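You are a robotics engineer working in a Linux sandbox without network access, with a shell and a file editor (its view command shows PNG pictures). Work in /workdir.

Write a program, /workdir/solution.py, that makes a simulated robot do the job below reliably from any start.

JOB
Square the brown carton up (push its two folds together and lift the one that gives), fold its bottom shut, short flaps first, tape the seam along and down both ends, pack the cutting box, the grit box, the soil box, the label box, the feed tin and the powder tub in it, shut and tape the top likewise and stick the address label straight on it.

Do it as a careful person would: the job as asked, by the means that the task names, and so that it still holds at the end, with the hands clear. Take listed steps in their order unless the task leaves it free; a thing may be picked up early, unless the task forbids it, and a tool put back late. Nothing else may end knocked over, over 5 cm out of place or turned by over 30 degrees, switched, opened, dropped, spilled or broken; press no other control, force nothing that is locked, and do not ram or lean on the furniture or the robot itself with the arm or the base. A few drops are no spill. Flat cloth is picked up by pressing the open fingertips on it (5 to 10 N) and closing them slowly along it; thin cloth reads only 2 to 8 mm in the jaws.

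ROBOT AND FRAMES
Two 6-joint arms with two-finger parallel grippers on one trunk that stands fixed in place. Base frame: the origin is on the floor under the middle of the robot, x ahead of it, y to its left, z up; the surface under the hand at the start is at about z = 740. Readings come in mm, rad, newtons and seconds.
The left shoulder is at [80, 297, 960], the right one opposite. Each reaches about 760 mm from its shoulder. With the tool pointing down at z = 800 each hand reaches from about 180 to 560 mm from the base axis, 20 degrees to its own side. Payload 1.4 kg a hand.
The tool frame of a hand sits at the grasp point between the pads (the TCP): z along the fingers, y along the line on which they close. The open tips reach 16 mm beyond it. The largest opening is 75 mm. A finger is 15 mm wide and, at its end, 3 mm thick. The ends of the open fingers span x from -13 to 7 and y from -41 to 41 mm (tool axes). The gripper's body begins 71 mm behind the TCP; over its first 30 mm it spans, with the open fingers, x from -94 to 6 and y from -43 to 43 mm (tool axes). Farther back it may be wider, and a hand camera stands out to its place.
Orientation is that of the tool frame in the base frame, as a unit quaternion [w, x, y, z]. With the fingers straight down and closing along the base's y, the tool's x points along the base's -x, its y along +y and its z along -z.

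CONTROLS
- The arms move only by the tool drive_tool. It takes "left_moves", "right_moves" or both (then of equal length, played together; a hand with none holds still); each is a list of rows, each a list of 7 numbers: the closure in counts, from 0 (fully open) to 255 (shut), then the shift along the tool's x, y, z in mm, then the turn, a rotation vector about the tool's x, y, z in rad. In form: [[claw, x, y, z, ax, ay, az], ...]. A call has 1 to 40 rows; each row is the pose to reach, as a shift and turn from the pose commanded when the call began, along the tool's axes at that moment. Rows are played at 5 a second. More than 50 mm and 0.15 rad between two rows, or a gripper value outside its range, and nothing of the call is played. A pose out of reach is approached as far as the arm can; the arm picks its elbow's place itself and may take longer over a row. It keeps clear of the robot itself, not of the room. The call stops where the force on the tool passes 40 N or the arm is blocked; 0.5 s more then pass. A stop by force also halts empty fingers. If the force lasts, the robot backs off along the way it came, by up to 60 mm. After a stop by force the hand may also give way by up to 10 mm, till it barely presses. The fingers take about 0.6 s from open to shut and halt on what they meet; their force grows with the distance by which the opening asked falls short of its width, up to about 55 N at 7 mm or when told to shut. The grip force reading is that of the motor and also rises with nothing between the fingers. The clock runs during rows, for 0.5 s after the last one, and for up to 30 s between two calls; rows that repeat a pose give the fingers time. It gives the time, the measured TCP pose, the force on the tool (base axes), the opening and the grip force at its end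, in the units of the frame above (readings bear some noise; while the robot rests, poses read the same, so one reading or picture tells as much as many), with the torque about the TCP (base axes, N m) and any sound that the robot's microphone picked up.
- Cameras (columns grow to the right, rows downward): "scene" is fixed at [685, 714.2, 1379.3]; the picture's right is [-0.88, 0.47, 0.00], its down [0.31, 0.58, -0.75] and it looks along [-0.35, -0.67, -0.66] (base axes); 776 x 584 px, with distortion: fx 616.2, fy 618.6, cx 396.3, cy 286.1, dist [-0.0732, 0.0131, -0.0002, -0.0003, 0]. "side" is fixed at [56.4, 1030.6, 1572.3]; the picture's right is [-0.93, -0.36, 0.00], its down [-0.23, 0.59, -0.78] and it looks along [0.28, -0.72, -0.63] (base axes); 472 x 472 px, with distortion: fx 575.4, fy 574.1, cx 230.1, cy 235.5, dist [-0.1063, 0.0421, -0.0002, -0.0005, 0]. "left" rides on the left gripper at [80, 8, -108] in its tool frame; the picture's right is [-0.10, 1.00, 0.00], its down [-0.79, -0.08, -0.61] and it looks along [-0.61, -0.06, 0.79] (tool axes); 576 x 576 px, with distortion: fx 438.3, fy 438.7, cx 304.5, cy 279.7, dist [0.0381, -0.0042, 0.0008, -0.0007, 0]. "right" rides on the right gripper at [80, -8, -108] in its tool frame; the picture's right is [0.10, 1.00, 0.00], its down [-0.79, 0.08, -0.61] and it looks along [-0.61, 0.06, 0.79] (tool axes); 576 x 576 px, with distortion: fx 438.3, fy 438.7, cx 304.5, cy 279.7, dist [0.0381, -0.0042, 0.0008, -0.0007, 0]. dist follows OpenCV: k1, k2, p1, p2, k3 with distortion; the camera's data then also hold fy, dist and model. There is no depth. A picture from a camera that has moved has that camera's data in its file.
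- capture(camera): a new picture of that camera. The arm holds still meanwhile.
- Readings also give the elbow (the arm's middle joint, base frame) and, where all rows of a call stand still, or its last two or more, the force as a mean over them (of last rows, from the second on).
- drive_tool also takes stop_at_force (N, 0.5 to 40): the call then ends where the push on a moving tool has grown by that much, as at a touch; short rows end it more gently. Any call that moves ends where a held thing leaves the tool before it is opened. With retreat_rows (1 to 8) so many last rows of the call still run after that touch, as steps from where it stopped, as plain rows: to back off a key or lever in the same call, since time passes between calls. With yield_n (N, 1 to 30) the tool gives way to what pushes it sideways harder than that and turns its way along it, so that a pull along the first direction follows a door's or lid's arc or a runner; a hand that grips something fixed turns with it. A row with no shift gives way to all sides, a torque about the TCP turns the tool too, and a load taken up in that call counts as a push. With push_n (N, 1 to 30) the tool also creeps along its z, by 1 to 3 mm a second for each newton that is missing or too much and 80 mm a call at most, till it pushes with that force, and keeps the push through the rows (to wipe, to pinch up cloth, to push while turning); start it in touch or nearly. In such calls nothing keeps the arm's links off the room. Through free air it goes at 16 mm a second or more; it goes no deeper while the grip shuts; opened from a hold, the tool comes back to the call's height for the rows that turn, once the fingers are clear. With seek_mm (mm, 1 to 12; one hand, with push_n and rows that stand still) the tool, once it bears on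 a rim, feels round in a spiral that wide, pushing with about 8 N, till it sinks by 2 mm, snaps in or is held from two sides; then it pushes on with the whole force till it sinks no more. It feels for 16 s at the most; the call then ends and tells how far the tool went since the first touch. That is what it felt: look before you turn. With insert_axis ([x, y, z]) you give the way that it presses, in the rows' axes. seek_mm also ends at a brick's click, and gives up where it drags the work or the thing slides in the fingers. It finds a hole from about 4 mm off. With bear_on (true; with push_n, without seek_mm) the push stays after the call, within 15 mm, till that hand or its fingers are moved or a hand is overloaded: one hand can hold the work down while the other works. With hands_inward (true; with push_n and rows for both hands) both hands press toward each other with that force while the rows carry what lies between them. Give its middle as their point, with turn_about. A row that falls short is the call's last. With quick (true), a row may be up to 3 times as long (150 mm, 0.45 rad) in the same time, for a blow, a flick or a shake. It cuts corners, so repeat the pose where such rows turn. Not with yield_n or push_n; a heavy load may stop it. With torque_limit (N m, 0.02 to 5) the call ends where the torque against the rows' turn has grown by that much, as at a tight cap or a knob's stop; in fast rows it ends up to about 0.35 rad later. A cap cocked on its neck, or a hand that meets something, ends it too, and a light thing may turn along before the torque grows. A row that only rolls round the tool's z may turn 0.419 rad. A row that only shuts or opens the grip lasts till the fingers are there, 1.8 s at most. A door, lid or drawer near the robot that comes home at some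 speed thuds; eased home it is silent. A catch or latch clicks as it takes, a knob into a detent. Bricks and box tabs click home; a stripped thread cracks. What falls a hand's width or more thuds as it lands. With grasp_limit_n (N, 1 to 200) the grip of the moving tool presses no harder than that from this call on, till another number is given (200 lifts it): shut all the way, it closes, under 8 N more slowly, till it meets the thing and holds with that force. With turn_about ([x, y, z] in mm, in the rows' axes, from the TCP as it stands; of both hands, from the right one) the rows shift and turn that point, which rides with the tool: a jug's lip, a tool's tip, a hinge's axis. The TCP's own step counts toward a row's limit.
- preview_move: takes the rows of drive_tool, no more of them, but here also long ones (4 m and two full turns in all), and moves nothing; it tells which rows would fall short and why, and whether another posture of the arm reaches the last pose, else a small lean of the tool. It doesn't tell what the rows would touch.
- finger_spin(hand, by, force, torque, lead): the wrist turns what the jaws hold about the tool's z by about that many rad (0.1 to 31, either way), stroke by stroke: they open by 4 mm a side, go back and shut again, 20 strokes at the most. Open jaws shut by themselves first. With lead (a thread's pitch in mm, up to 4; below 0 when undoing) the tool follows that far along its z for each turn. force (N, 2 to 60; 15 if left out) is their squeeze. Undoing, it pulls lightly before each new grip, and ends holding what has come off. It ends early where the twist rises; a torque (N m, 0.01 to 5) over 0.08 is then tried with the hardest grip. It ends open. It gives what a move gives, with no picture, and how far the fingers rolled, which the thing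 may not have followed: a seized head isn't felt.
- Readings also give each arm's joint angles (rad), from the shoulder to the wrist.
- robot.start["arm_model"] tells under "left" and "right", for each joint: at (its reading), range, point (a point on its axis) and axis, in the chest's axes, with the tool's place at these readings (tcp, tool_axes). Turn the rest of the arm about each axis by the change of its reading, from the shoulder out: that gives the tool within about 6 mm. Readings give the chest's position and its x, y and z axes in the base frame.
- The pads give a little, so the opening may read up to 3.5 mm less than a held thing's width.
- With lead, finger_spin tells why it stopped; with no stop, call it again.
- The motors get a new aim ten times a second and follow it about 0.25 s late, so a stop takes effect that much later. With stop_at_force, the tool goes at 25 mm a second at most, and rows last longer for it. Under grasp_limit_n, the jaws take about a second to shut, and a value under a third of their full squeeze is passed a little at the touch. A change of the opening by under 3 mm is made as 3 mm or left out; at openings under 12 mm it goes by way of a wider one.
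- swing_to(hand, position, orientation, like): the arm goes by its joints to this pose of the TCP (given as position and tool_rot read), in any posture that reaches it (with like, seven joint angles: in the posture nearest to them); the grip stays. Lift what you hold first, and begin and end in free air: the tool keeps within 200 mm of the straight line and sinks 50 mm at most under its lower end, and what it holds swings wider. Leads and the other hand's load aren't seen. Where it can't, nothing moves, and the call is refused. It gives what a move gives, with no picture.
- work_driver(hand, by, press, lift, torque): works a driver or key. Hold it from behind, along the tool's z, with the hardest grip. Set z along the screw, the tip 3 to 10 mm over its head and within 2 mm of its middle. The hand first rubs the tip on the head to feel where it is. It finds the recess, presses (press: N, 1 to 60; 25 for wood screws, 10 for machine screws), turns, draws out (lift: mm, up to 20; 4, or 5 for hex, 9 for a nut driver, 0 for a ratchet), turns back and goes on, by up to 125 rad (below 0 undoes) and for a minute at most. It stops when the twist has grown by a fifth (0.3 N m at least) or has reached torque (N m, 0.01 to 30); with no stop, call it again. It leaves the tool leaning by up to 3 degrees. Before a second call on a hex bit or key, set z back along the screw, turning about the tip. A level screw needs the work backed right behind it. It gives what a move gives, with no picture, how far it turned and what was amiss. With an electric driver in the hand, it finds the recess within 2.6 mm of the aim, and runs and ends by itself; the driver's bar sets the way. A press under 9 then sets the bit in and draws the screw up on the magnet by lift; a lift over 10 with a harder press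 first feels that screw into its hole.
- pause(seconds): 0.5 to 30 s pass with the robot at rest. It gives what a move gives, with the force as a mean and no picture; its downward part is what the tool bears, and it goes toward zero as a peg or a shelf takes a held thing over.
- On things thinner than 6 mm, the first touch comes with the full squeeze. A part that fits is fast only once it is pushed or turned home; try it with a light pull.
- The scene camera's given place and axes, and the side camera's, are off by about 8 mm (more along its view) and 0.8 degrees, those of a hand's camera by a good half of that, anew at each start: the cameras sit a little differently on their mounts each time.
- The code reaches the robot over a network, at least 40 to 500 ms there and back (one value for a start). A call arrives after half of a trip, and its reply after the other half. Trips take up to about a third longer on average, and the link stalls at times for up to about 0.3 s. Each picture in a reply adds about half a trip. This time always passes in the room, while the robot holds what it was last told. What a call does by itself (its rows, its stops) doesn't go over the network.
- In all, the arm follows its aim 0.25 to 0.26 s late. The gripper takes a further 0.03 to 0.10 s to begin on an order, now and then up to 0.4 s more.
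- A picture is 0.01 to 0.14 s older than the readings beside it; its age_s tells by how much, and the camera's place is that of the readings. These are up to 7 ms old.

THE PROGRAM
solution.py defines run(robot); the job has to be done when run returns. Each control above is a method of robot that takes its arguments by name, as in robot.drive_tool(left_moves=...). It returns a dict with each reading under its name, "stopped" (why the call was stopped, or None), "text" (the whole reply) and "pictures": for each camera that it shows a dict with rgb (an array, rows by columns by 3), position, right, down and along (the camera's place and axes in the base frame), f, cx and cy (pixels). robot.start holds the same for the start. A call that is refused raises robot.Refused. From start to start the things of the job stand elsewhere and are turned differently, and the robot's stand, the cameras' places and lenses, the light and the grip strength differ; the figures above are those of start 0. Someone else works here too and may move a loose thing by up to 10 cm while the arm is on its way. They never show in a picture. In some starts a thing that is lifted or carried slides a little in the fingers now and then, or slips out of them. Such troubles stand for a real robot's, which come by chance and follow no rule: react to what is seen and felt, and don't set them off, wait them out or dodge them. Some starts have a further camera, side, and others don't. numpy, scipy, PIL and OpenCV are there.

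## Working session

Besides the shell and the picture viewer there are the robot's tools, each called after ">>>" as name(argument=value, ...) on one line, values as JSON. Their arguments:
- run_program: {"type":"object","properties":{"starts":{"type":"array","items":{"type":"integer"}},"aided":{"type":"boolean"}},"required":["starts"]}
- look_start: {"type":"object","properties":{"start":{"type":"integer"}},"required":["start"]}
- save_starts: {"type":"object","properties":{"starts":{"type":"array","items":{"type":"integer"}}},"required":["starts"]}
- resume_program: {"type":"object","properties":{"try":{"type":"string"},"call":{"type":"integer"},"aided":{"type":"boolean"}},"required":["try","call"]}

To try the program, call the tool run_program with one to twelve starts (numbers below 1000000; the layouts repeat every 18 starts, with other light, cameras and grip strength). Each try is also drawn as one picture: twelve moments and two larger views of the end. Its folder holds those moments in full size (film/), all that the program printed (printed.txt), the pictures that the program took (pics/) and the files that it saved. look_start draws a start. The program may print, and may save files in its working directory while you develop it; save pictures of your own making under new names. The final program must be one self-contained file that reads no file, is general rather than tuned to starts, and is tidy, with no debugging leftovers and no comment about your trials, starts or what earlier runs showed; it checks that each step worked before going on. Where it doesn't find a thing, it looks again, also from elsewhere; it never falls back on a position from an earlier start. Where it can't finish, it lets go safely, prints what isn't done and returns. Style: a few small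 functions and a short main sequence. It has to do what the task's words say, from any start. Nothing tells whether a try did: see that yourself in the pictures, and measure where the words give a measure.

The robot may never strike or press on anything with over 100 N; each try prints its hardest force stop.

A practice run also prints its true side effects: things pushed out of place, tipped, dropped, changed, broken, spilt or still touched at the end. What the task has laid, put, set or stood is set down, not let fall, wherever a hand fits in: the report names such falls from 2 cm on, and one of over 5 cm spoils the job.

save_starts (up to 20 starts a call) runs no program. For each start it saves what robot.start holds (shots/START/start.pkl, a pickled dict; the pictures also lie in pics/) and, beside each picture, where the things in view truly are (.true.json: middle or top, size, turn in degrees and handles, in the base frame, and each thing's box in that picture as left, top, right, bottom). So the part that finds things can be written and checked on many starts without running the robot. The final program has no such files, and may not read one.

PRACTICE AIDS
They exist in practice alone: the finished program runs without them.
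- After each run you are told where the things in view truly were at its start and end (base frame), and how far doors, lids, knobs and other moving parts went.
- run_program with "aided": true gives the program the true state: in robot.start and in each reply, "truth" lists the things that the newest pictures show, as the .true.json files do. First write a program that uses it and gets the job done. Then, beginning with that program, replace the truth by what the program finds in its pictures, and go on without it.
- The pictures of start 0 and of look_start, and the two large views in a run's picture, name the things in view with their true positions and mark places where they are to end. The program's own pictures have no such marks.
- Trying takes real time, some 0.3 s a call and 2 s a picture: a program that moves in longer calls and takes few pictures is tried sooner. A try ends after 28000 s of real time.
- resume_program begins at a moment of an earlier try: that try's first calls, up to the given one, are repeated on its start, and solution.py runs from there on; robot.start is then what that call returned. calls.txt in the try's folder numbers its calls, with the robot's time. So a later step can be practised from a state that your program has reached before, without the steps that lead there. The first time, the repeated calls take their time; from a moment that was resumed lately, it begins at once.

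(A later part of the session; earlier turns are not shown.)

```bash
cd /workdir; cat src/c_model.py src/d_calib.py
```

```text
# ---------------------------------------------------------------- the carton's build

LENGTH, WIDTH, HEIGHT, FLAP, CARD = 240., 170., 101., 86., 3.5


class Carton:
    """x runs along the long walls, z along the tube. The flaps are counted +x, +y, -x, -y, first at the +z end."""

    def __init__(self, T, corner=90., flaps=(0,) * 8):
        self.T, self.corner, self.flaps = T, corner, A(flaps, float)

    def but(self, **changes):
        return Carton(**{**vars(self), **changes})

    def folded(self, angles):
        flaps = self.flaps.copy()
        flaps[list(angles)] = list(angles.values())
        return self.but(flaps=flaps)

    def wall(self, k):
        """A wall's frame: at its middle, x outward, z along the tube."""
        across = A([cos(self.corner), sin(self.corner), 0])
        middle, out = (WIDTH / 2 * across, Y) if k % 2 else (LENGTH / 2 * X, np.cross(across, Z))
        sign = 1 if k % 4 < 2 else -1
        return self.T @ pose(sign * (middle + CARD / 2 * out), axes(Z, sign * out))

    def flap(self, k, bend=None):
        """A flap's frame: at the middle of its crease, x outward, z toward its free edge."""
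        end = pose(R=turn(X, 180. * (k > 3))) @ pose((0, 0, HEIGHT / 2 - (0 if k % 2 else 4)))
        return self.wall(k) @ end @ pose(R=turn(Y, -(self.flaps[k] if bend is None else bend)))

    def panels(self):
        spans = (WIDTH, LENGTH) * 4
        walls = [box(self.wall(k), (CARD, spans[k], HEIGHT - (0 if k % 2 else 8))) for k in range(4)]
        return walls + [box(self.flap(k) @ pose(FLAP / 2 * Z), (CARD, spans[k] - 6, FLAP)) for k in range(8)]



# ---------------------------------------------------------------- cameras, and what they tell about the arms' errors

def nudge(x):
    return pose(x[..., :3], rot(x[..., 3:6]))


class Shot:
    """A picture with the place of its camera."""

    def __init__(self, rig, name, picture):
        self.name, self.rgb, self.error = name, picture['rgb'], rig.errors[name]
        self.K = A([[picture['f'], 0, picture['cx']], [0, picture.get('fy', picture['f']), picture['cy']], [0, 0, 1]])
        self.dist = A(picture.get('dist', [0] * 5), float)
        self.seat = pose(picture['position'], np.column_stack([picture[k] for k in ('right', 'down', 'along')]))
        if name in HANDS:
            arm = getattr(rig, name)
            self.q, self.seat, self.opening = arm.bent, inv(arm.read) @ self.seat, arm.opening
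        self.T = self.place(self.error)

    def place(self, error):
        if self.name not in HANDS:
            return self.seat @ nudge(error)
        return moved(links(self.name, self.q + error[..., :6])[-1], error[..., 6:9]) @ nudge(error[..., 9:]) @ self.seat

    def rays(self, pixels):
        flat = cv2.undistortPoints(A(pixels, float).reshape(-1, 1, 2), self.K, self.dist).reshape(-1, 2)
        return np.c_[flat, np.ones(len(flat))]

    def project(self, points):
        """Pixels of points; those behind the camera or far to its side come out beyond the picture."""
        x, y, z = np.moveaxis((points - pos(self.T)) @ ori(self.T), -1, 0)
        x, y = np.clip([x / np.maximum(z, 1), y / np.maximum(z, 1)], -1.2, 1.2)
        (k1, k2, p1, p2, k3), r = self.dist, x * x + y * y
        radial = 1 + r * (k1 + r * (k2 + r * k3))
        bent = np.stack([x * radial + 2 * p1 * x * y + p2 * (r + 2 * x * x), y * radial + 2 * p2 * x * y + p1 * (r + 2 * y * y)], -1)
        return np.where(z[..., None] > 1, bent * np.diag(self.K)[:2] + self.K[:2, 2], -99)

    def on_level(self, pixels, height):
        ways = self.rays(pixels) @ ori(self.T).T
        return pos(self.T) + ways * ((height - self.T[2, 3]) / np.minimum(ways[:, 2], -1e-3))[:, None]


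def find_features(shots):
    sift = cv2.SIFT_create(1500, contrastThreshold=.02)
    for s in shots:
        mask = np.full(s.rgb.shape[:2], 255, np.uint8)
        if s.name in HANDS:
            fingers = np.percentile([t.rgb.mean(2) for t in shots if t.name == s.name], 85, axis=0) < 100
            fingers[:200], fingers[480:] = False, True
            mask[ndimage.maximum_filter(fingers, 15)] = 0
        points, looks = sift.detectAndCompute(cv2.cvtColor(s.rgb, cv2.COLOR_RGB2GRAY), mask)
        s.spots, s.looks = s.rays(A([p.pt for p in points]) - .25), np.sqrt(looks / looks.sum(1, keepdims=True))


def cross_rays(origins, ways, groups):
    """For each group of rays the point nearest to them all."""
    across = EYE - unit(ways)[:, :, None] * unit(ways)[:, None]
    left, right = np.zeros((groups.max() + 1, 3, 3)), np.zeros((groups.max() + 1, 3))
    np.add.at(left, groups, across)
    np.add.at(right, groups, times(across, origins))
    return times(inv(left + 1e-7 * EYE), right)


def look_alikes(s, t):
    gaps = np.sqrt(np.maximum(2 - 2 * s.looks @ t.looks.T, 0))
    best, two = gaps.argmin(1), np.partition(gaps, 1, axis=1)
    mine = np.flatnonzero((gaps.argmin(0)[best] == np.arange(len(best))) & (two[:, 0] < np.minimum(.8 * two[:, 1], .5)))
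    return mine, best[mine]


def tracks(shots, matches, tolerance):
    """Features seen in three or more shots, as arrays of shot, feature and ray."""
    firsts, pairs = np.cumsum([0] + [len(s.spots) for s in shots]), []
    for (i, j), (a, b) in matches.items():
        if len(a) < 8:
            continue
        s, t = shots[i], shots[j]
        ways = np.vstack([s.spots[a] @ ori(s.T).T, t.spots[b] @ ori(t.T).T])
        origins, groups = np.repeat([pos(s.T), pos(t.T)], len(a), 0), np.tile(np.arange(len(a)), 2)
        points = cross_rays(origins, ways, groups)
        good = (angle(points[groups] - origins, ways).reshape(2, -1).max(0) < tolerance)
        good &= (points[:, 2] > 600) & (points[:, 0] > 150) & (np.abs(points).max(1) < 1300)
        a, b = a[good], b[good]
        if tolerance > 1:
            agreed = cv2.findEssentialMat(s.spots[a, :2], t.spots[b, :2], EYE, cv2.RANSAC, .999, .002)[1] if len(a) > 14 else None
            if agreed is None or agreed.sum() < 15:
                continue
            a, b = a[agreed[:, 0] > 0], b[agreed[:, 0] > 0]
        pairs.append(np.c_[firsts[i] + a, firsts[j] + b])
    if not pairs:
        raise Failed('the cameras find nothing to go by')
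    pairs = np.vstack(pairs)
    graph = sparse.coo_matrix((np.ones(len(pairs)), pairs.T), shape=(firsts[-1],) * 2)
    group, shot = sparse.csgraph.connected_components(graph, directed=False)[1], np.repeat(np.arange(len(shots)), np.diff(firsts))
    sizes = np.bincount(group)
    good = ((sizes >= 3) & (np.bincount(np.unique(np.c_[group, shot], axis=0)[:, 0]) == sizes))[group]
    return shot[good], np.unique(group[good], return_inverse=True)[1], np.vstack([s.spots for s in shots])[good]


ARM_DOUBT = np.r_[np.radians([1.5, 1.5, 1.5, 3, 3, 3]), [7] * 3, [3.5] * 3, [.007] * 3]
DOUBT = np.r_[ARM_DOUBT, ARM_DOUBT, np.tile([10] * 3 + [.014] * 3, 2)]
SLOTS = {'left': slice(0, 15), 'right': slice(15, 30), 'scene': slice(30, 36), 'side': slice(36, 42)}


LEVELS = TABLE + A([0, 12, 24, 38, 40, 75])     # the table, the flat carton, the boxes' tops, the label
LEVEL_DOUBT = A([1.5, 3, 1.2, 1.2, 1.2, 1.5])


def levels_of(points):
    """For each feature the known level surface that it lies on, and how sure that is."""
    tilts = A(list(itertools.product(np.arange(-.036, .037, .004), np.arange(-.018, .019, .003), np.arange(-18, 19))))
    heights = np.c_[points[:, :2] - (450, 100), np.ones(len(points))]
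    near = np.exp(-((np.arange(700, 860)[:, None] + .5 - LEVELS) / (LEVEL_DOUBT + .8)) ** 2 / 2) / (LEVEL_DOUBT + .8)
    crowd = (norm(points[:, None] - points) < 30).sum(1)
    bins = np.clip(points[:, 2] + tilts @ heights.T - 700, 0, 159).astype(int)
    best = (near.max(1)[bins] @ crowd ** -.5 * np.exp(-norm(tilts / (.09, .04, 45)) ** 2)).argmax()
    print('   level', tilts[best] * (1000, 1000, 1))  # DEV
    level = near.argmax(1)[bins[best]]
    return LEVELS[level], (near.max(1)[bins[best]] > .15) / LEVEL_DOUBT[level] ** 2 / crowd ** .5


def adjust(shots, errors, seen, scales, level=False):
    """Bundle adjustment of the arms' and cameras' errors, with some slack for each shot."""
    shot, spot, rays = seen
    count, places = len(shots), A([s.T for s in shots])
    points = cross_rays(pos(places)[shot], times(ori(places)[shot], rays), spot)
    stiff = np.r_[DOUBT, np.concatenate([np.repeat([.8, .002] if s.name in HANDS else [.05, 1e-4], 3) for s in shots])] ** -2.
    chain = np.hstack([np.zeros((6 * count, 42)), np.eye(6 * count)])
    heights, sure = levels_of(points) if level else (0, 0)
    for scale in scales:
        slack = []
        for i, s in enumerate(shots):
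            due, near = s.place(s.error), s.place(s.error + 1e-4 * np.eye(len(s.error)))
            chain[6 * i:6 * i + 6, SLOTS[s.name]] = np.c_[pos(near) - pos(due), rotvec(ori(near) @ ori(due).T)].T / 1e-4
            slack += [pos(places[i]) - pos(due), rotvec(ori(places[i]) @ ori(due).T)]
        back, arms = ori(places)[shot].swapaxes(1, 2), points[spot] - pos(places)[shot]
        local = times(back, arms)
        depth = np.maximum(local[:, 2:], 20)
        miss = 440 * (rays - local / depth)[:, :2]
        by_point = 440 / depth[..., None] * (back[:, :2] - (local / depth)[:, :2, None] * back[:, 2:])
        by_shot = np.concatenate([-by_point, by_point @ skew(arms)], 2)
        weight = (1 / (1 + (miss ** 2).sum(1) / scale ** 2) / max(.7, scale / 3) ** 2)[:, None, None]
        shot_side, point_side = by_shot.swapaxes(1, 2) * weight, by_point.swapaxes(1, 2) * weight
        U, u, V, v = np.zeros((count, 6, 6)), np.zeros((count, 6)), np.zeros((len(points), 3, 3)), np.zeros(points.shape)
        for total, index, part in ((U, shot, shot_side @ by_shot), (u, shot, times(shot_side, miss)),
                                   (V, spot, point_side @ by_point), (v, spot, times(point_side, miss))):
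            np.add.at(total, index, part)
        V[:, 2, 2] += sure
        v[:, 2] += sure * (heights - points[:, 2])
        V, W = inv(V + 1e-4 * EYE), np.zeros((count, len(points), 6, 3))
        W[shot, spot] = shot_side @ by_point
        WV, W = (M.swapaxes(1, 2).reshape(6 * count, -1) for M in (W @ V, W))
        step = np.linalg.solve(chain.T @ (sparse.block_diag(U).toarray() - WV @ W.T) @ chain + np.diag(stiff),
                               chain.T @ (u.ravel() - WV @ v.ravel()) - stiff * np.concatenate([errors, *slack]))
        errors += step[:42]
        shifts = (chain @ step).reshape(-1, 6)
        points += times(V, v - (W.T @ shifts.ravel()).reshape(-1, 3))
        places = pose(pos(places) + shifts[:, :3], rot(shifts[:, 3:]) @ ori(places))
    for s, T in zip(shots, places):
        s.T = T
    sound = norm(miss) < 1
    print('   adjust', len(points), np.median(norm(miss)).round(2), np.bincount(shot[sound], minlength=count))  # DEV
    return points[(np.bincount(spot[sound], minlength=len(points)) >= 3) & (V[:, 2, 2] < 2)]  # DEV


def calibrate(rig, shots):
    find_features(shots)
    matches = {(i, j): look_alikes(shots[i], shots[j]) for i, j in itertools.combinations(range(len(shots)), 2)}
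    adjust(shots, rig.error, tracks(shots, matches, 5), (30, 15, 8, 4, 2, 1, 1))
    seen = tracks(shots, matches, .2)
    adjust(shots, rig.error, seen, (4, 2, 1, .7))
    return adjust(shots, rig.error, seen, (4, 2, 1, .7, .7), level=True)


SURVEY = {'left': ((6, 23, 97, 75, -13, -91), (22, 34, 98, 74, -58, -88), (24, -2, 149, 24, -59, -93),
                   (-17, -24, 123, 72, 18, -103), (-56, 16, 105, 31, 1, -69), (-39, 48, 53, 75, 20, 36),
                   (-15, 16, 92, 70, -17, 80), (29, -18, 114, 69, -12, 79), (-23, -21, 156, -3, 28, 92),
                   (-41, 6, 137, 14, 57, 106), (-63, -3, 133, 56, 57, 101), (-52, 31, 103, 64, 53, 66)),
          'right': ((52, -22, 134, 38, -3, 85), (0, -9, 147, 3, 34, 82), (-29, 14, 134, 39, 68, 83),
                    (-22, 26, 86, 73, 1, 79), (33, 14, 118, 65, -50, -74), (64, 3, 134, 14, -46, -72),
                    (59, 15, 122, -5, -25, -106), (47, 43, 78, 65, -62, -56), (41, 28, 68, 66, 15, -91),
                    (49, 41, 44, 75, -16, -51), (21, 32, 88, 60, 47, 36), (43, 27, 78, 64, -20, 86))}


def park(rig, arm, boxes):
    rig.travel(arm, links(arm.hand, np.radians([12 * arm.side, -35, 112, 70, 0, 0]))[-1], boxes, speed=260)


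def survey(rig):
    """Pictures of the table from all cameras, with the hands in many postures well above it."""
    unknown, shots = [box(pose((450, 0, 790)), (900, 1600, 140)), box(pose((780, 0, 900)), (400, 1600, 400))], []
    park(rig, rig.left, unknown)
    for arm in (rig.right, rig.left):
        for q in np.radians(SURVEY[arm.hand]):
            rig.travel(arm, links(arm.hand, q)[-1], unknown, speed=260, rest=1)
            shots.append(rig.shoot(arm.hand))
        park(rig, arm, unknown)
    return shots + [rig.shoot(name) for name in rig.fixed]
```

```bash
cd /workdir; cat src/f_square.py src/g_turn.py src/h_shut.py src/i_tape.py
```

```text
# ---------------------------------------------------------------- squaring up

TIP_CORNERS = A([(x, y, 16) for x in (-8, 6) for y in (-3, 3)], float)


def lying(fold, across, corner):
    """The carton on its long wall with its left fold at `fold`, opened to `corner`."""
    R = axes(np.cross(across, Z), across)
    return Carton(pose(fold + R @ (LENGTH / 2 * X + WIDTH / 2 * A([cos(corner), sin(corner), 0])), R), corner)


def folds(carton):
    """The left and the right fold of a lying carton."""
    half = LENGTH / 2 * X + WIDTH / 2 * A([cos(carton.corner), sin(carton.corner), 0])
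    return apply(carton.T, -half), apply(carton.T, half)


def leading_edge(R, way):
    """The point of the shut fingertips that is foremost along a way."""
    ahead = TIP_CORNERS @ times(R.swapaxes(-1, -2), way)[..., None]
    weights = np.exp(2 * (ahead - ahead.max(-2, keepdims=True)))
    return (weights * TIP_CORNERS).sum(-2) / weights.sum(-2)


def fingertip_path(rig, arm, stages, stiffness=1., partner=None, turns=ORIENTATIONS, width=0, point=TIP):
    """Poses for the fingertips through stages of (place, force, boxes, cost of each orientation)."""
    costs = []
    for i, (place, force, boxes, liking) in enumerate(stages):
        liking = liking + np.zeros(len(turns))
        cost, fair = liking + 100., liking < 25
        cost[fair] = liking[fair] + rig.strain(arm, placed(place, turns[fair], point), boxes, force, width,
                                               False if partner is None else partner[i], point)
        costs.append(cost)
    turns, rig.worst = smoothest(turns, costs, stiffness)
    return placed(A([s[0] for s in stages]), turns, point)


def pointing(direction, slack):
    return (angle(ORIENTATIONS[:, :, 2], direction) / slack) ** 2


def poking(way, height):
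    """How ill each orientation suits a poke at a height, with the fingertips on the table."""
    edge = times(ORIENTATIONS, leading_edge(ORIENTATIONS, way))
    rise = edge[:, 2] - (ORIENTATIONS[:, 2] @ TIP_CORNERS.T).min(-1)
    behind = times(ORIENTATIONS, leading_edge(ORIENTATIONS, way)) @ way - (ORIENTATIONS @ A([(-17, -6, 0), (-17, 6, 0), (6, -6, 0), (6, 6, 0)]).T).transpose(0, 2, 1).dot(way).max(-1)
    return ((rise - height) / .7) ** 2 + np.maximum(0, 4 - behind) ** 2


def elbow_room(flat, room):
    """The shift of the flat carton that leaves room for the fingers at its folds and for it to rise."""
    shifts = A([(x, y, 0) for x in range(-70, 71, 10) for y in range(-90, 91, 10)], float)
    grid = A([(x, 0, z) for x in np.linspace(-205, 205, 15) for z in np.linspace(-137, 137, 11)], float)
    pokes = A([(x, 0, z) for x in (-225, 225) for z in (-30, 0, 30)], float)
    cost = norm(shifts) / 40 + (np.maximum(0, np.abs(flat.T[0, 3] + shifts[:, 0] - 400) - 30) / 60) ** 2
    for points, need in ((grid, 16), (pokes, 28)):
        points = apply(flat.T, points) * (1, 1, 0) + (TABLE + 20) * Z
        free = clearance(points + shifts[:, None], room, table=False).min(1)
        cost += (np.maximum(0, need - free) / 5) ** 2
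    return shifts[cost.argmin()]


def drag(rig, flat, shift, room):
    """Slides the flat carton with a fingertip on its middle."""
    arm, top = rig.right, pos(flat.T) * [1, 1, 0] + (TABLE + 13) * Z
    path = fingertip_path(rig, arm, [(p, -6 * Z, room + flat.panels(), pointing(-Z, 30)) for p in (top, top + shift)], 20)
    arm.width, arm.point = 0, TIP
    rig.travel(arm, moved(path[0], 25 * Z), room + flat.panels())
    rig.move({arm: path[[0, 0, 1, 1]]}, {arm: [0 * Z, -6 * Z, -6 * Z + 3 * unit(shift), 0 * Z]}, speed=50)
    rig.move({arm: moved(path[1], 40 * Z)})


def pocket(carton):
    """The right hand's pose and opening at the right fold: first a pad against it, later a fingertip on either wall."""
    across = carton.T[:3, 0]
    lean, width, side, depth = (np.interp(carton.corner, (14, 26, 50, 90, 135), values) for values in (
        (22, 34, 45, 45, 32), (64, 24, 24, 24, 24), (-32, -12, -10, 0, 0), (10, 7, 4, 4, 10)))
    corner = folds(carton)[1] + np.interp(carton.corner, (26, 90), (-CARD, CARD)) * Z + CARD * sin(carton.corner) * across
    return placed(corner, axes(-sin(lean) * across - cos(lean) * Z, np.cross(across, Z)), (-1, side, depth)), width


def touch_table(rig, arms, paths):
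    """Lowers the fingertips from just over the table until they bear on it; tells how far below their aims that was."""
    rig.settle(*arms, within=1.5, tries=2)
    rig.move(paths, {arm: -3 * Z for arm in arms}, speed=25, rest=2)
    return [arm.aim[2, 3] - arm.T[2, 3] for arm in arms]


def on_table(T, width):
    """The pose lowered or raised until the fingertips just touch the table."""
    corners = TIP_CORNERS + np.sign(TIP_CORNERS) * Y * width / 2
    return moved(T, (TABLE - apply(T, corners)[:, 2].min()) * Z)


def open_up(rig, flat, room):
    """Pushes the folds together and lifts the right one until the carton is past square."""
    left, right = rig.arms
    start, across = folds(flat)[0], unit(flat.T[:3, 0] * [1, 1, 0])
    corners = (2, 14, 26, 40, 55, 72, 88, 100)
    stages = [lying(start + (5 * (c > 30) - 5 + WIDTH * max(0, cos(25) - cos(min(c, 72)))) * across, across, c) for c in corners]
    near, far = np.moveaxis(A([folds(c) for c in stages]), 1, 0)
    push = A([24, 16, 9, 6, 5, 4, 4, 3])[:, None] * unit(near - far)
    push -= A([0, 0, 1, 3, 3, 4, 5, 7])[:, None] * A([cos(c) * across + sin(c) * Z for c in corners])
    resist = -(push @ across)[:, None] * across - A([3, 2, 0, 0, 0, 0, 0, 0])[:, None] * Z
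    near += A([0, 0, 3, 8, 13, 16, 18, 18])[:, None] * Z + A([0, 0, 0, 3, 2, 0, -4, -8])[:, None] * across
    likes = [poking(across, 3.5)] * 2 + [pointing(across - Z, 30)] * 6
    held = fingertip_path(rig, left, [(p, f, room + c.panels(), k) for p, f, c, k in zip(near, resist, stages, likes)], 3); w = rig.worst  # DEV
    left.width, left.point = 0, leading_edge(ori(held[0]), across)
    held = placed(near, ori(held), left.point)
    held[:2] = [on_table(T, 0) for T in held[:2]]
    lifted, widths = map(A, zip(*map(pocket, stages)))
    print('  open', round(w, 1), dirs(held[[0, -1]]), right.angles(lifted)[2].min().round(2))  # DEV
    right.width, right.point = widths[0], TIP
    lifted[0] = on_table(lifted[0], right.width)
    downs = {left: moved(held[0], -3 * across), right: moved(lifted[0], 14 * across)}
    for arm, T in downs.items():
        rig.travel(arm, moved(T, 30 * Z), room + flat.panels())
    rig.move({arm: moved(T, 9 * Z) for arm, T in downs.items()}, speed=60)
    sunk = touch_table(rig, rig.arms, {arm: moved(T, -2 * Z) for arm, T in downs.items()}); brief(rig, 'down')  # DEV
    held, lifted = moved(held, (-2 - sunk[0]) * Z), moved(lifted, (-2 - sunk[1]) * Z)
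    lifted[0, 2, 3] += 1.5
    rig.move({right: moved(lifted[0], 13 * across)}, {right: 0 * Z}, speed=20)
    rig.settle(right, tries=2); brief(rig, 'hover')  # DEV
    rig.move({left: held[0], right: lifted[0]}, {left: 2 * across - 3 * Z, right: -2 * across}, speed=25); brief(rig, 'in')  # DEV
    rig.move({left: held[0], right: lifted[0]}, {left: resist[0], right: push[0]}); brief(rig, 'squeeze')  # DEV
    rig.move({left: held[1], right: lifted[1]}, {left: resist[1], right: push[1]}, speed=25); true_carton(rig, 'lift', ['scene']); brief(rig, 'lift')  # DEV
    rig.move({left: held[2:], right: lifted[2:]}, {left: resist[2:], right: push[2:]}, speed=50, widths={right: widths[2:]}); true_carton(rig, 'up', ['scene']); brief(rig, 'up')  # DEV
    rig.move({left: moved(left.aim, 40 * Z - 50 * across), right: right.aim}, {left: 0 * Z, right: -10 * Z - across}, speed=70)
    return stages[-1]


def set_creases(rig, carton, room, corner, seconds):
    """With the right fold in the fingers, leans the carton to a corner, holds it there and lets it spring back."""
    left, right = rig.arms
    start, across = folds(carton)[0], unit(carton.T[:3, 0] * [1, 1, 0])
    rig.travel(left, moved(left.aim, 130 * Z - 110 * across - 40 * X), room + carton.panels())
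    stages = [lying(start, across, c) for c in np.r_[np.linspace(carton.corner, corner, 4), np.linspace(corner, 88, 4)[1:]]]
    forces = -A([9, 8, 6, 4, 3, 2, 0])[:, None] * Z
    path = A([pocket(c)[0] for c in stages])
    rig.move({right: path[:4]}, {right: forces[:4]}, speed=60)
    rig.wait(seconds); true_carton(rig, 'bent', ['scene']); brief(rig, 'bent', right)  # DEV
    rig.move({right: path[4:]}, {right: forces[4:]}, speed=60)
    rig.move({right: moved(path[-1], -50 * path[-1][:3, 2])})
    return stages[-1].but(corner=90.)

# ---------------------------------------------------------------- turning the carton between both hands

SQUEEZE = 7.


def wall_hold(rig, arm, stages, room):
    """The best way for a hand to bear on its long wall through the stages: with spread tips that steer, and with shut ones."""
    k = 1 if stages[0].T[1, 1] * arm.side > 0 else 3
    walls = A([c.wall(k) @ pose(CARD / 2 * X) for c in stages])
    boxes = [room + [box(c.T, (LENGTH + 7, WIDTH + 7, HEIGHT + 2 * FLAP))] for c in stages]
    forces = -SQUEEZE * walls[:, :3, 0]
    leans, spins = np.arange(-40, 41, 10), np.arange(0, 360, 15)
    local = turn(X, spins)[:, None] @ axes(-X, Z) @ turn(Y, leans)
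    costs = A([rig.strain(arm, placed(pos(w), (ori(w) @ local).reshape(-1, 3, 3), TIP), b, f, 70, False, TIP).reshape(len(spins), -1)
               for w, b, f in zip(walls, boxes, forces)]) + (leans / 40) ** 2
    spin = (costs.min(2).max(0) + costs.min(2).mean(0)).argmin()
    turns, worst = smoothest(local[spin], costs[:, spin], 30)
    spread = Record(path=placed(pos(walls), ori(walls) @ turns, TIP), cost=worst, width=70, forces=forces)
    print('   spread', arm.hand, round(worst, 1), spins[spin], [int(angle(R[:, 2], -X)) for R in turns])  # DEV
    if worst < 4:
        return [spread]
    path = fingertip_path(rig, arm, [(pos(w), f, b, pointing(f, 35)) for w, b, f in zip(walls, boxes, forces)], 3)
    return [spread, Record(path=path, cost=4 + rig.worst, width=0, forces=forces)]


def somersault(carton, place, degrees):
    """Stages from a carton on the table to one turned head over heels that stands at a place (a level frame)."""
    stages = [carton]
    level = pose(pos(carton.T), axes(Z, np.cross(carton.T[:3, 1] * np.sign(carton.T[1, 1]), Z)))
    own = ori(level).T @ ori(carton.T)
    parts = np.linspace(0, 1, int(abs(degrees) / 22) + 1)
    for part, lift in [(p, 28) for p in parts] + [(1, -1)]:
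        frame = between(level, place, part)
        R = ori(frame) @ turn(Y, part * degrees) @ own
        height = np.abs(R[2]) @ (LENGTH / 2 + CARD, WIDTH / 2 + CARD, HEIGHT / 2 + FLAP)
        stages.append(carton.but(T=pose((*pos(frame)[:2], TABLE + height + lift), R)))
    return stages


def carry(rig, stages, room):
    """Squeezes the carton between both hands and takes it through the stages."""
    pairs = [p for p in itertools.product(*[wall_hold(rig, arm, stages, room) for arm in rig.arms]) if p[0].width or p[1].width]
    holds = dict(zip(rig.arms, min(pairs, key=lambda p: p[0].cost + p[1].cost)))
    for arm, hold in holds.items():
        arm.width, arm.point = hold.width, TIP
        rig.travel(arm, moved(hold.path[0], -22 * unit(hold.forces[0])), room + stages[0].panels())
    rig.move({a: moved(h.path[0], -6 * unit(h.forces[0])) for a, h in holds.items()}, speed=50)
    rig.settle(*rig.arms, within=1.5, tries=2)
    rig.move({a: h.path[[0, 0]] for a, h in holds.items()}, {a: [0 * Z, h.forces[0]] for a, h in holds.items()}, speed=30, rest=2)
    brief(rig, 'squeezed')  # DEV
    for i in range(1, len(stages) - 1):
        rig.move({a: h.path[i] for a, h in holds.items()}, {a: h.forces[i] for a, h in holds.items()}, speed=70); c = true_carton(rig, None, keep=False)  # DEV
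        print('     ', [apply(inv(c.wall(k)), apply(a.T, TIP)).round().tolist() for a, k in zip(rig.arms, (1, 3))], round(c.corner), round(c.T[2, 3]))  # DEV
    rig.move({a: h.path[[-1, -1]] for a, h in holds.items()}, {a: [h.forces[-1], 0 * Z] for a, h in holds.items()}, speed=30)
    rig.move({a: moved(a.aim, -30 * unit(h.forces[-1])) for a, h in holds.items()}, speed=60)



# ---------------------------------------------------------------- folding an end shut

def level_jaws(closing, leans):
    """Orientations that point down, close along the given level directions and lean round them."""
    closing = np.reshape(closing, (-1, 1, 3))
    z = times(rot(np.radians(leans)[:, None] * closing), -Z)
    return np.concatenate([axes(z, np.cross(way * closing, z)).reshape(-1, 3, 3) for way in (1, -1)])


def flap_stages(carton, ks, k, plan, room, liking=None):
    """Stages for a fingertip on flap k while the flaps ks follow a plan of (bend, distance from the crease, force, offset)."""
    stages = []
    for bend, radius, force, offset in plan:
        now = carton.folded({j: bend for j in ks})
        F = now.flap(k)
        stages.append((apply(F, (CARD / 2, offset, radius)), -force * F[:3, 0], room + now.panels(),
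                       pointing(-F[:3, 0] - 1.2 * Z, 45) if liking is None else liking))
    return stages


def forces_of(stages):
    return A([s[1] for s in stages])


def fold_short_flaps(rig, carton, room, bend):
    """Both hands press the short flaps in past flat and hold them there until the creases have set."""
    plan = [(carton.flaps[[0, 2]].min() - 12, 72, 0, 0), (20, 72, 2, 0), (45, 70, 4, 0), (70, 66, 5, 0), (95, 62, 5, 0)]
    plan = plan[:1] + [p for p in plan[1:] if p[0] > plan[0][0] + 15] + [((95 + bend) / 2, 58, 5, 0), (bend, 54, 5, 0)]
    options = []
    for ks in ((0, 2), (2, 0)):
        stages = {arm: flap_stages(carton, ks, k, plan, room) for arm, k in zip(rig.arms, ks)}
        paths, worst = {}, []
        for arm in rig.arms * 2:
            paths[arm] = fingertip_path(rig, arm, stages[arm], partner=paths.get(rig.other(arm)))
            worst.append(rig.worst)
        options.append((max(worst[2:]), paths, stages))
        print('  short', ks, np.round(worst, 1), [dirs(p) for p in paths.values()])  # DEV
    _, paths, stages = min(options, key=lambda o: o[0])
    for arm in rig.arms:
        arm.width, arm.point = 0, TIP
        rig.travel(arm, paths[arm][0], room + carton.panels())
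    rig.move(paths, {arm: forces_of(stages[arm]) for arm in rig.arms}, speed=60)
    rig.wait(10); brief(rig, 'short held'); true_carton(rig, 'short held')  # DEV
    back = [i for i, p in enumerate(plan[:-1]) if p[0] > 50][::-1]
    rig.move({arm: paths[arm][back] for arm in rig.arms}, {arm: 0 * Z for arm in rig.arms}, speed=80)
    rig.move({arm: moved(arm.aim, 70 * Z) for arm in rig.arms})
    return carton.folded({0: bend - 48, 2: bend - 48})


def fold_long_flaps(rig, carton, room):
    """Both hands fold the long flaps; then the left spreads its fingers over the seam and holds them alone."""
    left, right = rig.arms
    plan = ((-12, 72, 0, 0), (20, 72, 2, 0), (45, 70, 4, 0), (70, 66, 5, 25), (90, 62, 7, 50))
    stages = {arm: flap_stages(carton, (1, 3), k, plan, room) for arm, k in zip(rig.arms, (1, 3))}
    turns = level_jaws(times(ori(carton.T) @ turn(Z, A([-45, -30, -15, 0, 15, 30])), Y), np.arange(-50, 51, 10))
    stages[left] = [s[:3] + (0,) for s in stages[left]]
    paths = {left: None}
    for _ in range(2):
        paths[right] = fingertip_path(rig, right, stages[right], partner=paths[left]); w = rig.worst  # DEV
        paths[left] = fingertip_path(rig, left, stages[left], 3, paths[right], turns)
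    print('  long', round(w, 1), dirs(paths[right]), round(rig.worst, 1), dirs(paths[left]))  # DEV
    for arm in rig.arms:
        arm.width, arm.point = 0, TIP
        rig.travel(arm, paths[arm][0], room + carton.panels())
    rig.move(paths, {arm: forces_of(stages[arm]) for arm in rig.arms}, speed=60); brief(rig, 'long'); true_carton(rig, 'long')  # DEV
    closing = left.aim[:3, 1] * np.sign(left.aim[:3, 1] @ carton.T[:3, 1])
    left.width = 46 / (closing @ carton.T[:3, 1])
    rig.move({left: moved(left.aim, -left.width / 2 * closing)}, speed=40, rest=2)
    rig.move({left: left.aim, right: right.aim}, {left: -13 * Z, right: 0 * Z})
    rig.move({right: moved(right.aim, 30 * Z - 40 * right.aim[:3, 2])})
    return carton.folded({0: 90, 1: 90, 2: 90, 3: 90})


# ---------------------------------------------------------------- the tape gun
# Its frame lies in the roller: x from the handle toward the roller, y toward the roll and the blade, z along the roller.

ROLLER, GUN_WEIGHT = 12., 4.7
GUN_MIDDLE, GUN_BALANCE = A([-141.5, 50.5, 0]), A([-115., 48, 0])
GUN_BALLS = A([(0, 0, z, 13) for z in (-17, 17)] + [(-102 + 28 * cos(a), 58 + 28 * sin(a), 0, 33) for a in range(0, 360, 60)]
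              + [(-35, 12, 0, 28), (-240, 33, 0, 18), (-280, 33, 0, 18)])
TAPING_GRIP = pose((-187, 33, -2), turn(Y, -10) @ axes(-Z, X))
SHIFTING_GRIP = pose((-180, 33, -2), axes(-Z, -X))


def gun_box(gun):
    return box(gun @ pose(GUN_MIDDLE), (307, 125, 58))


def take_gun(rig, gun, grip, room):
    arm, at = rig.right, gun @ grip
    arm.width, arm.point = 60, np.zeros(3)
    rig.travel(arm, moved(at, -55 * at[:3, 2]), room + [gun_box(gun)])
    rig.settle(arm, within=2, tries=2)
    rig.move({arm: at}, speed=70)
    rig.settle(arm, within=1.5, tries=2)
    rig.grip(arm, 0); brief(rig, 'gun gripped', arm)  # DEV
    arm.load = list(np.c_[apply(inv(grip), GUN_BALLS[:, :3]), GUN_BALLS[:, 3]])
    arm.weight, arm.centre = GUN_WEIGHT, apply(inv(grip), GUN_BALANCE)
    rig.move({arm: moved(at, 25 * Z)}, speed=60); brief(rig, 'gun lifted', arm)  # DEV


def leave_gun(rig, gun, grip):
    arm, at = rig.right, gun @ grip
    arm.point = np.zeros(3)
    rig.move({arm: [moved(at, 25 * Z), moved(at, 3 * Z)]}, speed=90)
    arm.weight, arm.load = 0, []
    rig.move({arm: moved(at, -Z)}, speed=30, rest=2); brief(rig, 'gun down', arm)  # DEV
    rig.grip(arm, 60)
    rig.move({arm: moved(at, -60 * at[:3, 2])})


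def turn_gun(rig, gun, degrees, room):
    """Turns the lying gun about its middle."""
    turned = placed(apply(gun, GUN_MIDDLE), turn(Z, degrees) @ ori(gun), GUN_MIDDLE)
    take_gun(rig, gun, SHIFTING_GRIP, room)
    leave_gun(rig, turned, SHIFTING_GRIP)
    return turned


def roller_path(carton, way, plan):
    """Gun poses and forces for a plan of (distance along the tape from the seam's middle, gun's slope, press, gap)."""
    half, top, arc, poses, forces = LENGTH / 2 + CARD, HEIGHT / 2 + CARD / 2, 20, [], []
    for run, slope, press, gap in plan:
        bend = np.clip((abs(run) - half) / arc, 0, 1) * 90 * np.sign(run)
        out, on = sin(bend) * way + cos(bend) * Z, cos(bend) * way - sin(bend) * Z
        touch = pos(carton.T) + np.clip(run, -half, half) * way + (top - max(0, abs(run) - half - arc)) * Z
        poses.append(pose(touch + (ROLLER + gap) * out, axes(np.cross(Z, way), -cos(slope) * way - sin(slope) * Z)))
        forces.append(press * (.3 * on - out))
    return A(poses) @ TAPING_GRIP, A(forces)
```

```bash
cd /workdir; cat dev/lib.py dev/aid.py dev/tape.py dev/exp.py solution.py; ls dev; ls runs | tail -20
```

```text
import glob,pickle,time,os
for f in sorted(glob.glob('/workdir/src/[a-y]_*.py')): exec(compile(open(f).read(),f,'exec'))
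np.set_printoptions(precision=1,suppress=True,linewidth=170)
exec(compile(open('/workdir/dev/aid.py').read(),'aid.py','exec'))
# practice helpers
QUIET=False
Arm.weight,Arm.centre=0.,TIP
_call=Rig.call
def call(s,name,**k):
    s.n=getattr(s,'n',0)+1; r=_call(s,name,**k); s.last=r
    for t in r.get('truth',[]) if r.get('pictures') else []: s.__dict__.setdefault('truth',{})[t['name'].replace('brown carton ','')]=dict(t,n=s.n)
    if name=='drive_tool':
        extra=[l for l in r['text'].split('\n') if not l.startswith(('left_','right_','chest','clock','stops so far','left joints','right joints'))]
        if extra: print('  >',s.n,str(extra)[:130],[(a.felt.round().tolist(),np.degrees(joints(a.hand,a.read)[0]).round().tolist()) for a in s.arms if a.hand+' hand' in str(extra)])
    return r
Rig.call=call
def save(rig,name,**more):
    d={k:v for k,v in vars(rig).items() if k not in('robot','last','shots')}; pickle.dump((d,more),open(f'/workdir/dev/st_{name}.pkl','wb')); print('saved',name,'call',rig.n)
def load(robot,name):
    d,more=pickle.load(open(f'/workdir/dev/st_{name}.pkl','rb')); rig=Rig.__new__(Rig); rig.__dict__.update(d); rig.robot=robot; rig.errors={n:rig.error[k] for n,k in SLOTS.items()}; [setattr(a,'error',rig.errors[a.hand]) for a in rig.arms]; rig.take(robot.start); return rig,Record(**more)
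def begin(robot,key=None):
    if key: robot.start['pictures']={'scene':{'position':[0]},'side':0}
    rig=Rig(robot); rig.truth={t['name'].replace('brown carton ',''):dict(t,n=0) for t in robot.start.get('truth',[])}
    c=key or rig.truth['brown carton']['centre']; rig.error[:]=np.load(f'/workdir/dev/cal_{int(c[0])}_{int(c[1])}.npy'); rig.error[30:]=0
    rig.key=int(round(robot.start['pictures']['scene']['position'][0]*10))
    from_shots=pickle.load(open(f'/workdir/dev/tr_{int(c[0])}_{int(c[1])}.pkl','rb'))
    for k,v in from_shots.items(): rig.truth.setdefault(k,dict(v,n=0))
    for a in rig.arms: a.aim=a.T
    return rig
def truth_of(s):
    import json; t={}
    for f in glob.glob(f'/workdir/shots/{s}/pics/*.true.json'): t.update({x['name'].replace('brown carton ',''):x for x in json.load(open(f))['things']})
    return t
def snap(rig,c):
    p=rig.shoot(c); rig.__dict__.setdefault('shots',[]).append(p); return p
def sheet(ps,cols=4,h=400,name='a',crop=None):
    ims=[]
    for p in ps:
        i=p.rgb[...,::-1]
        if crop and p.name in crop: x0,y0,x1,y1=crop[p.name]; i=i[y0:y1,x0:x1]
        ims.append(cv2.resize(np.ascontiguousarray(i),(i.shape[1]*h//i.shape[0],h),interpolation=cv2.INTER_AREA))
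    rows=[np.hstack(ims[i:i+cols]) for i in range(0,len(ims),cols)]; w=max(r.shape[1] for r in rows)
    os.makedirs('/workdir/pics',exist_ok=True); cv2.imwrite(f'/workdir/pics/{name}.png',np.vstack([np.pad(r,((0,0),(0,w-r.shape[1]),(0,0))) for r in rows]))
def brief(rig,tag='',*arms):
    if QUIET: return
    print(f'{tag} [{rig.n} {rig.clock:.0f}s]',' | '.join(f"{a.hand[0]} {apply(a.T,a.point).round()} e{(apply(a.T,a.point)-apply(a.aim,a.point)).round()} r{apart(ori(a.T),ori(a.aim)):.0f} F{a.felt.round()} w{a.opening:.0f}" for a in arms or rig.arms))
def truth_carton(t,like=None):
    """z toward the bottom end, x along A->D"""
    th=[v['now'] if k!='back wall' else 180-v['now'] for k,v in t.items() if k.endswith('wall')]
    th=np.mean(th) if th else like.corner if like else 2
    c=Carton(pose(),th); P=[];Q=[]
    for k,n in enumerate(('right','back','left','front')):
        key=n+' wall' if n!='front' else 'brown carton'
        if key in t: P.append(pos(c.wall(k))); Q.append(t[key]['centre'])
        for j,e in ((k,'bottom'),(k+4,'top')):
            if f'{n} {e} flap' in t:
                v=t[f'{n} {e} flap']; c.flaps[j]=v['now']; P+=[pos(c.flap(j)),apply(c.flap(j),43*Z)]; Q+=[v['pivot'],v['centre']]
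    P,Q=A(P),A(Q); R=Rotation.align_vectors(Q-Q.mean(0),P-P.mean(0))[0].as_matrix(); c.T=pose(Q.mean(0)-R@P.mean(0),R); return c
def true_carton(rig,tag=None,cams=None,keep=True):
    n=rig.n; cams=rig.fixed if cams is None else cams
    for c in cams: snap(rig,c)
    if not keep: del rig.shots[-len(cams):]
    t={k:v for k,v in rig.truth.items() if v['n']>n or not cams}; c=truth_carton(t)
    for j in range(8):
        k=('right','back','left','front')[j%4]+(' bottom flap',' top flap')[j//4]
        if k not in t and k in rig.truth: c.flaps[j]=rig.truth[k]['now']
    if tag is not None: print(f'{tag} [{rig.n} {rig.clock:.0f}s] at',pos(c.T).round(),'x',(100*c.T[:3,0]).round(),'z',(100*c.T[:3,2]).round(),f'corner {c.corner:.0f}',c.flaps.round())
    return c
def true_boxes(rig,skip=()):
    out=[]
    for k,t in rig.truth.items():
        if k in skip or 'size' not in t or 'centre' not in t or k=='brown carton': continue
        R=turn(Z,float(t['yaw']))
        if k=='address label': out.append(box(pose(A(t['centre'])-38*Z,R),(100,120,76)))
        elif k=='leaflet': out.append(box(pose(t['centre'],R@turn(X,-28.)),(420,6,300)))
        else: out.append(box(pose(t['centre'],R),t['size']))
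    return out

def begin_survey(robot):
    rig=Rig(robot); rig.truth={t['name'].replace('brown carton ',''):dict(t,n=0) for t in robot.start.get('truth',[])}
    rig.key=int(round(robot.start['pictures']['scene']['position'][0]*10)); shots=survey(rig); c=rig.truth['brown carton']['centre']
    rig.layout=[i for i in range(18) if norm(A(truth_of(i).get('brown carton',{'centre':0})['centre'])-c)<2]; print('key',rig.key,'layout',rig.layout)
    pickle.dump((shots,rig.truth,rig.error),open(f'/workdir/dev/sv_{rig.key}.pkl','wb')); calibrate(rig,shots)
    np.save(f'/workdir/dev/cal_{int(c[0])}_{int(c[1])}.npy',rig.error); pickle.dump(rig.truth,open(f'/workdir/dev/tr_{int(c[0])}_{int(c[1])}.pkl','wb'))
    for a in rig.arms: a.aim=a.T
    return rig
def dirs(p): return [(int(heading(T[:3,2])),int(angle(T[:3,2],-Z)),int(heading(T[:3,0]))) for T in p]
def dummy(name):
    d,more=pickle.load(open(f'/workdir/dev/st_{name}.pkl','rb')); rig=Rig.__new__(Rig); rig.__dict__.update(d); rig.errors={n:rig.error[k] for n,k in SLOTS.items()}; [setattr(a,'error',rig.errors[a.hand]) for a in rig.arms]; return rig,Record(**more)

def true_gun(rig):
    t=rig.truth['green tape gun']; R=turn(Z,float(t['yaw'])); return pose(A(t['centre'])+R@[141.5,-50.5,0],R)
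"""Records every call; on a resumed try, replays the recorded calls so that the program gets back to that moment."""
import pickle,glob,os,time,cv2,numpy as np
def pack(r):
    if not isinstance(r,dict) or not r.get('pictures'): return r
    return {**r,'pictures':{k:{**p,'rgb':cv2.imencode('.png',p['rgb'],[cv2.IMWRITE_PNG_COMPRESSION,1])[1]} for k,p in r['pictures'].items()}}
def unpack(r):
    if not isinstance(r,dict) or not r.get('pictures'): return r
    return {**r,'pictures':{k:{**p,'rgb':cv2.imdecode(p['rgb'],1)} for k,p in r['pictures'].items()}}
def read(path):
    out=[]
    with open(path,'rb') as f:
        while True:
            try: out.append(pickle.load(f))
            except Exception: return out
def mark(r): return repr([r.get(k) for k in('clock','left_position','right_position')]) if isinstance(r,dict) else ''
def same(a,b):
    if a.keys()!=b.keys(): return False
    for k in a:
        if k.endswith('moves'):
            if np.shape(a[k])!=np.shape(b[k]) or np.abs(np.array(a[k])-b[k]).max()>.5: return False
    return True
class End(BaseException): pass
class Taped:
    def __init__(s,robot,replay=True,old=None,name=None):
        s.robot=robot; s.Refused=getattr(robot,'Refused',KeyError); s.old=old or []; s.i=0; s.live=not old
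        if robot is not None and robot.start.get('clock',0)>0 and replay:
            m=mark(robot.start)
            for f in sorted(glob.glob('/workdir/dev/tapes/*.idx'),key=os.path.getmtime)[::-1]:
                L=open(f).read().split('\n')
                if m in L: s.old=read(f[:-4]+'.pkl')[:L.index(m)+1]; s.live=False; break
            else: raise RuntimeError('no tape')
        s.start=unpack(s.old[0][2]) if s.old else robot.start
        if robot is not None:
            s.name=time.strftime('%H%M%S')+f"_{int(round(s.start['pictures']['scene']['position'][0]*10)) if 'scene' in s.start.get('pictures',{}) else 0}"
            s.f=open(f'/workdir/dev/tapes/{s.name}.pkl','wb'); s.g=open(f'/workdir/dev/tapes/{s.name}.idx','w'); print('tape',s.name,'replays',max(0,len(s.old)-1))
            for e in s.old or [('start',{},pack(robot.start))]: s.put(e)
    def put(s,e): pickle.dump(e,s.f); s.f.flush(); s.g.write(mark(e[2])+'\n'); s.g.flush()
    def __getattr__(s,name):
        def call(**k):
            s.i+=1
            if s.i<len(s.old):
                n,a,r=s.old[s.i]
                if n!=name: raise RuntimeError(f'replay differs at {s.i}: {n} was, {name} now')
                if not same(a,k): print('!! replay differs at',s.i,flush=True)
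                if isinstance(r,str): raise s.Refused(r)
                s.live=s.i==len(s.old)-1; return unpack(r)
            if s.robot is None: raise End
            try: r=getattr(s.robot,name)(**k)
            except s.Refused as e: s.put((name,k,str(e))); raise
            s.put((name,k,pack(r))); return r
        return call
from lib import *
def true_flat(rig):
    t=rig.truth['brown carton']; across=turn(Z,float(t['yaw']))@X
    return lying(A(t['centre'])*[1,1,0]+(TABLE+CARD)*Z-120*across,across,2.)
def run(robot):
    rig=begin(robot); room=true_boxes(rig); flat=true_flat(rig); print('flat',pos(flat.T).round())
    shift=elbow_room(flat,room); print('shift',shift)
    if norm(shift)>5:
        drag(rig,flat,shift,room); c=true_carton(rig,'dragged'); f=folds(c)[0]; flat=lying(f*[1,1,0]+(TABLE+CARD)*Z,unit(c.T[:3,0]*[1,1,0]),2.)
    c=open_up(rig,flat,room); c=set_creases(rig,c,room,135,1); c=true_carton(rig,'square')
    save(rig,f'sq{rig.key}',c=c,room=room)
import sys; sys.path.insert(0,'/workdir/dev')
def run(robot):
    import contextlib, traceback, os, tape
    with open(f'/workdir/dev/log_{os.getpid()}.txt','a',buffering=1) as f, contextlib.redirect_stdout(f):
        try:
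            import exp
            taped=tape.Taped(robot,getattr(exp,'REPLAY',True))
            class Out:
                def write(s,t):
                    if taped.live or '!!' in t: f.write(t)
                def flush(s): pass
            with contextlib.redirect_stdout(Out()): exp.run(taped)
        except Exception: traceback.print_exc(file=f)
__pycache__
aid.py
ba.py
bot2.py
cal0.pkl
cal0.pkl.ba
cal_325_-85.npy
cal_325_15.npy
cal_340_21.npy
cal_363_-22.npy
cal_427_-56.npy
cal_429_21.npy
cal_450_-51.npy
calib.py
exp.py
fit1.py
fit2.py
fl.py
fr.py
fr2.py
fr_2241.pkl
fr_2356.pkl
fr_2507.pkl
gauge.py
gun.pkl
kin.py
lay.py
lib.py
log_5308.txt
log_5316.txt
old_f_square.txt
old_g_turn.txt
rob.py
sh.py
shape.pkl
st_a.pkl
st_b.pkl
st_c.pkl
st_d.pkl
st_e.pkl
st_first.pkl
st_g.pkl
st_h.pkl
st_held.pkl
st_lie.pkl
st_lie1839.pkl
st_lie7009.pkl
st_lie7086.pkl
st_long.pkl
st_ready.pkl
st_short.pkl
st_short2.pkl
st_sq.pkl
st_sq4418.pkl
st_sq515.pkl
st_sq6850.pkl
st_stood.pkl
st_stood1839.pkl
st_stood7009.pkl
st_stood7086.pkl
survey.py
sv_1839.pkl
sv_2009.pkl
sv_5470.pkl
sv_6170.pkl
sv_6201.pkl
sv_6606.pkl
sv_6850.pkl
sv_7086.pkl
t1.py
tape.py
tapes
tcal.py
th0.npy
tr_325_-85.pkl
tr_325_15.pkl
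tr_340_21.pkl
tr_363_-22.pkl
tr_427_-56.pkl
tr_429_21.pkl
tr_450_-51.pkl
truecam.py
040_start21
040_start22
040_start23
040_start24
041_start0
042_start0
043_start0
044_start0
045_start0
046_start0
047_start0
048_start0
049_start0
050_start0
051_start0
052_start0
052_start2
052_start3
053_start0
053_start2
```

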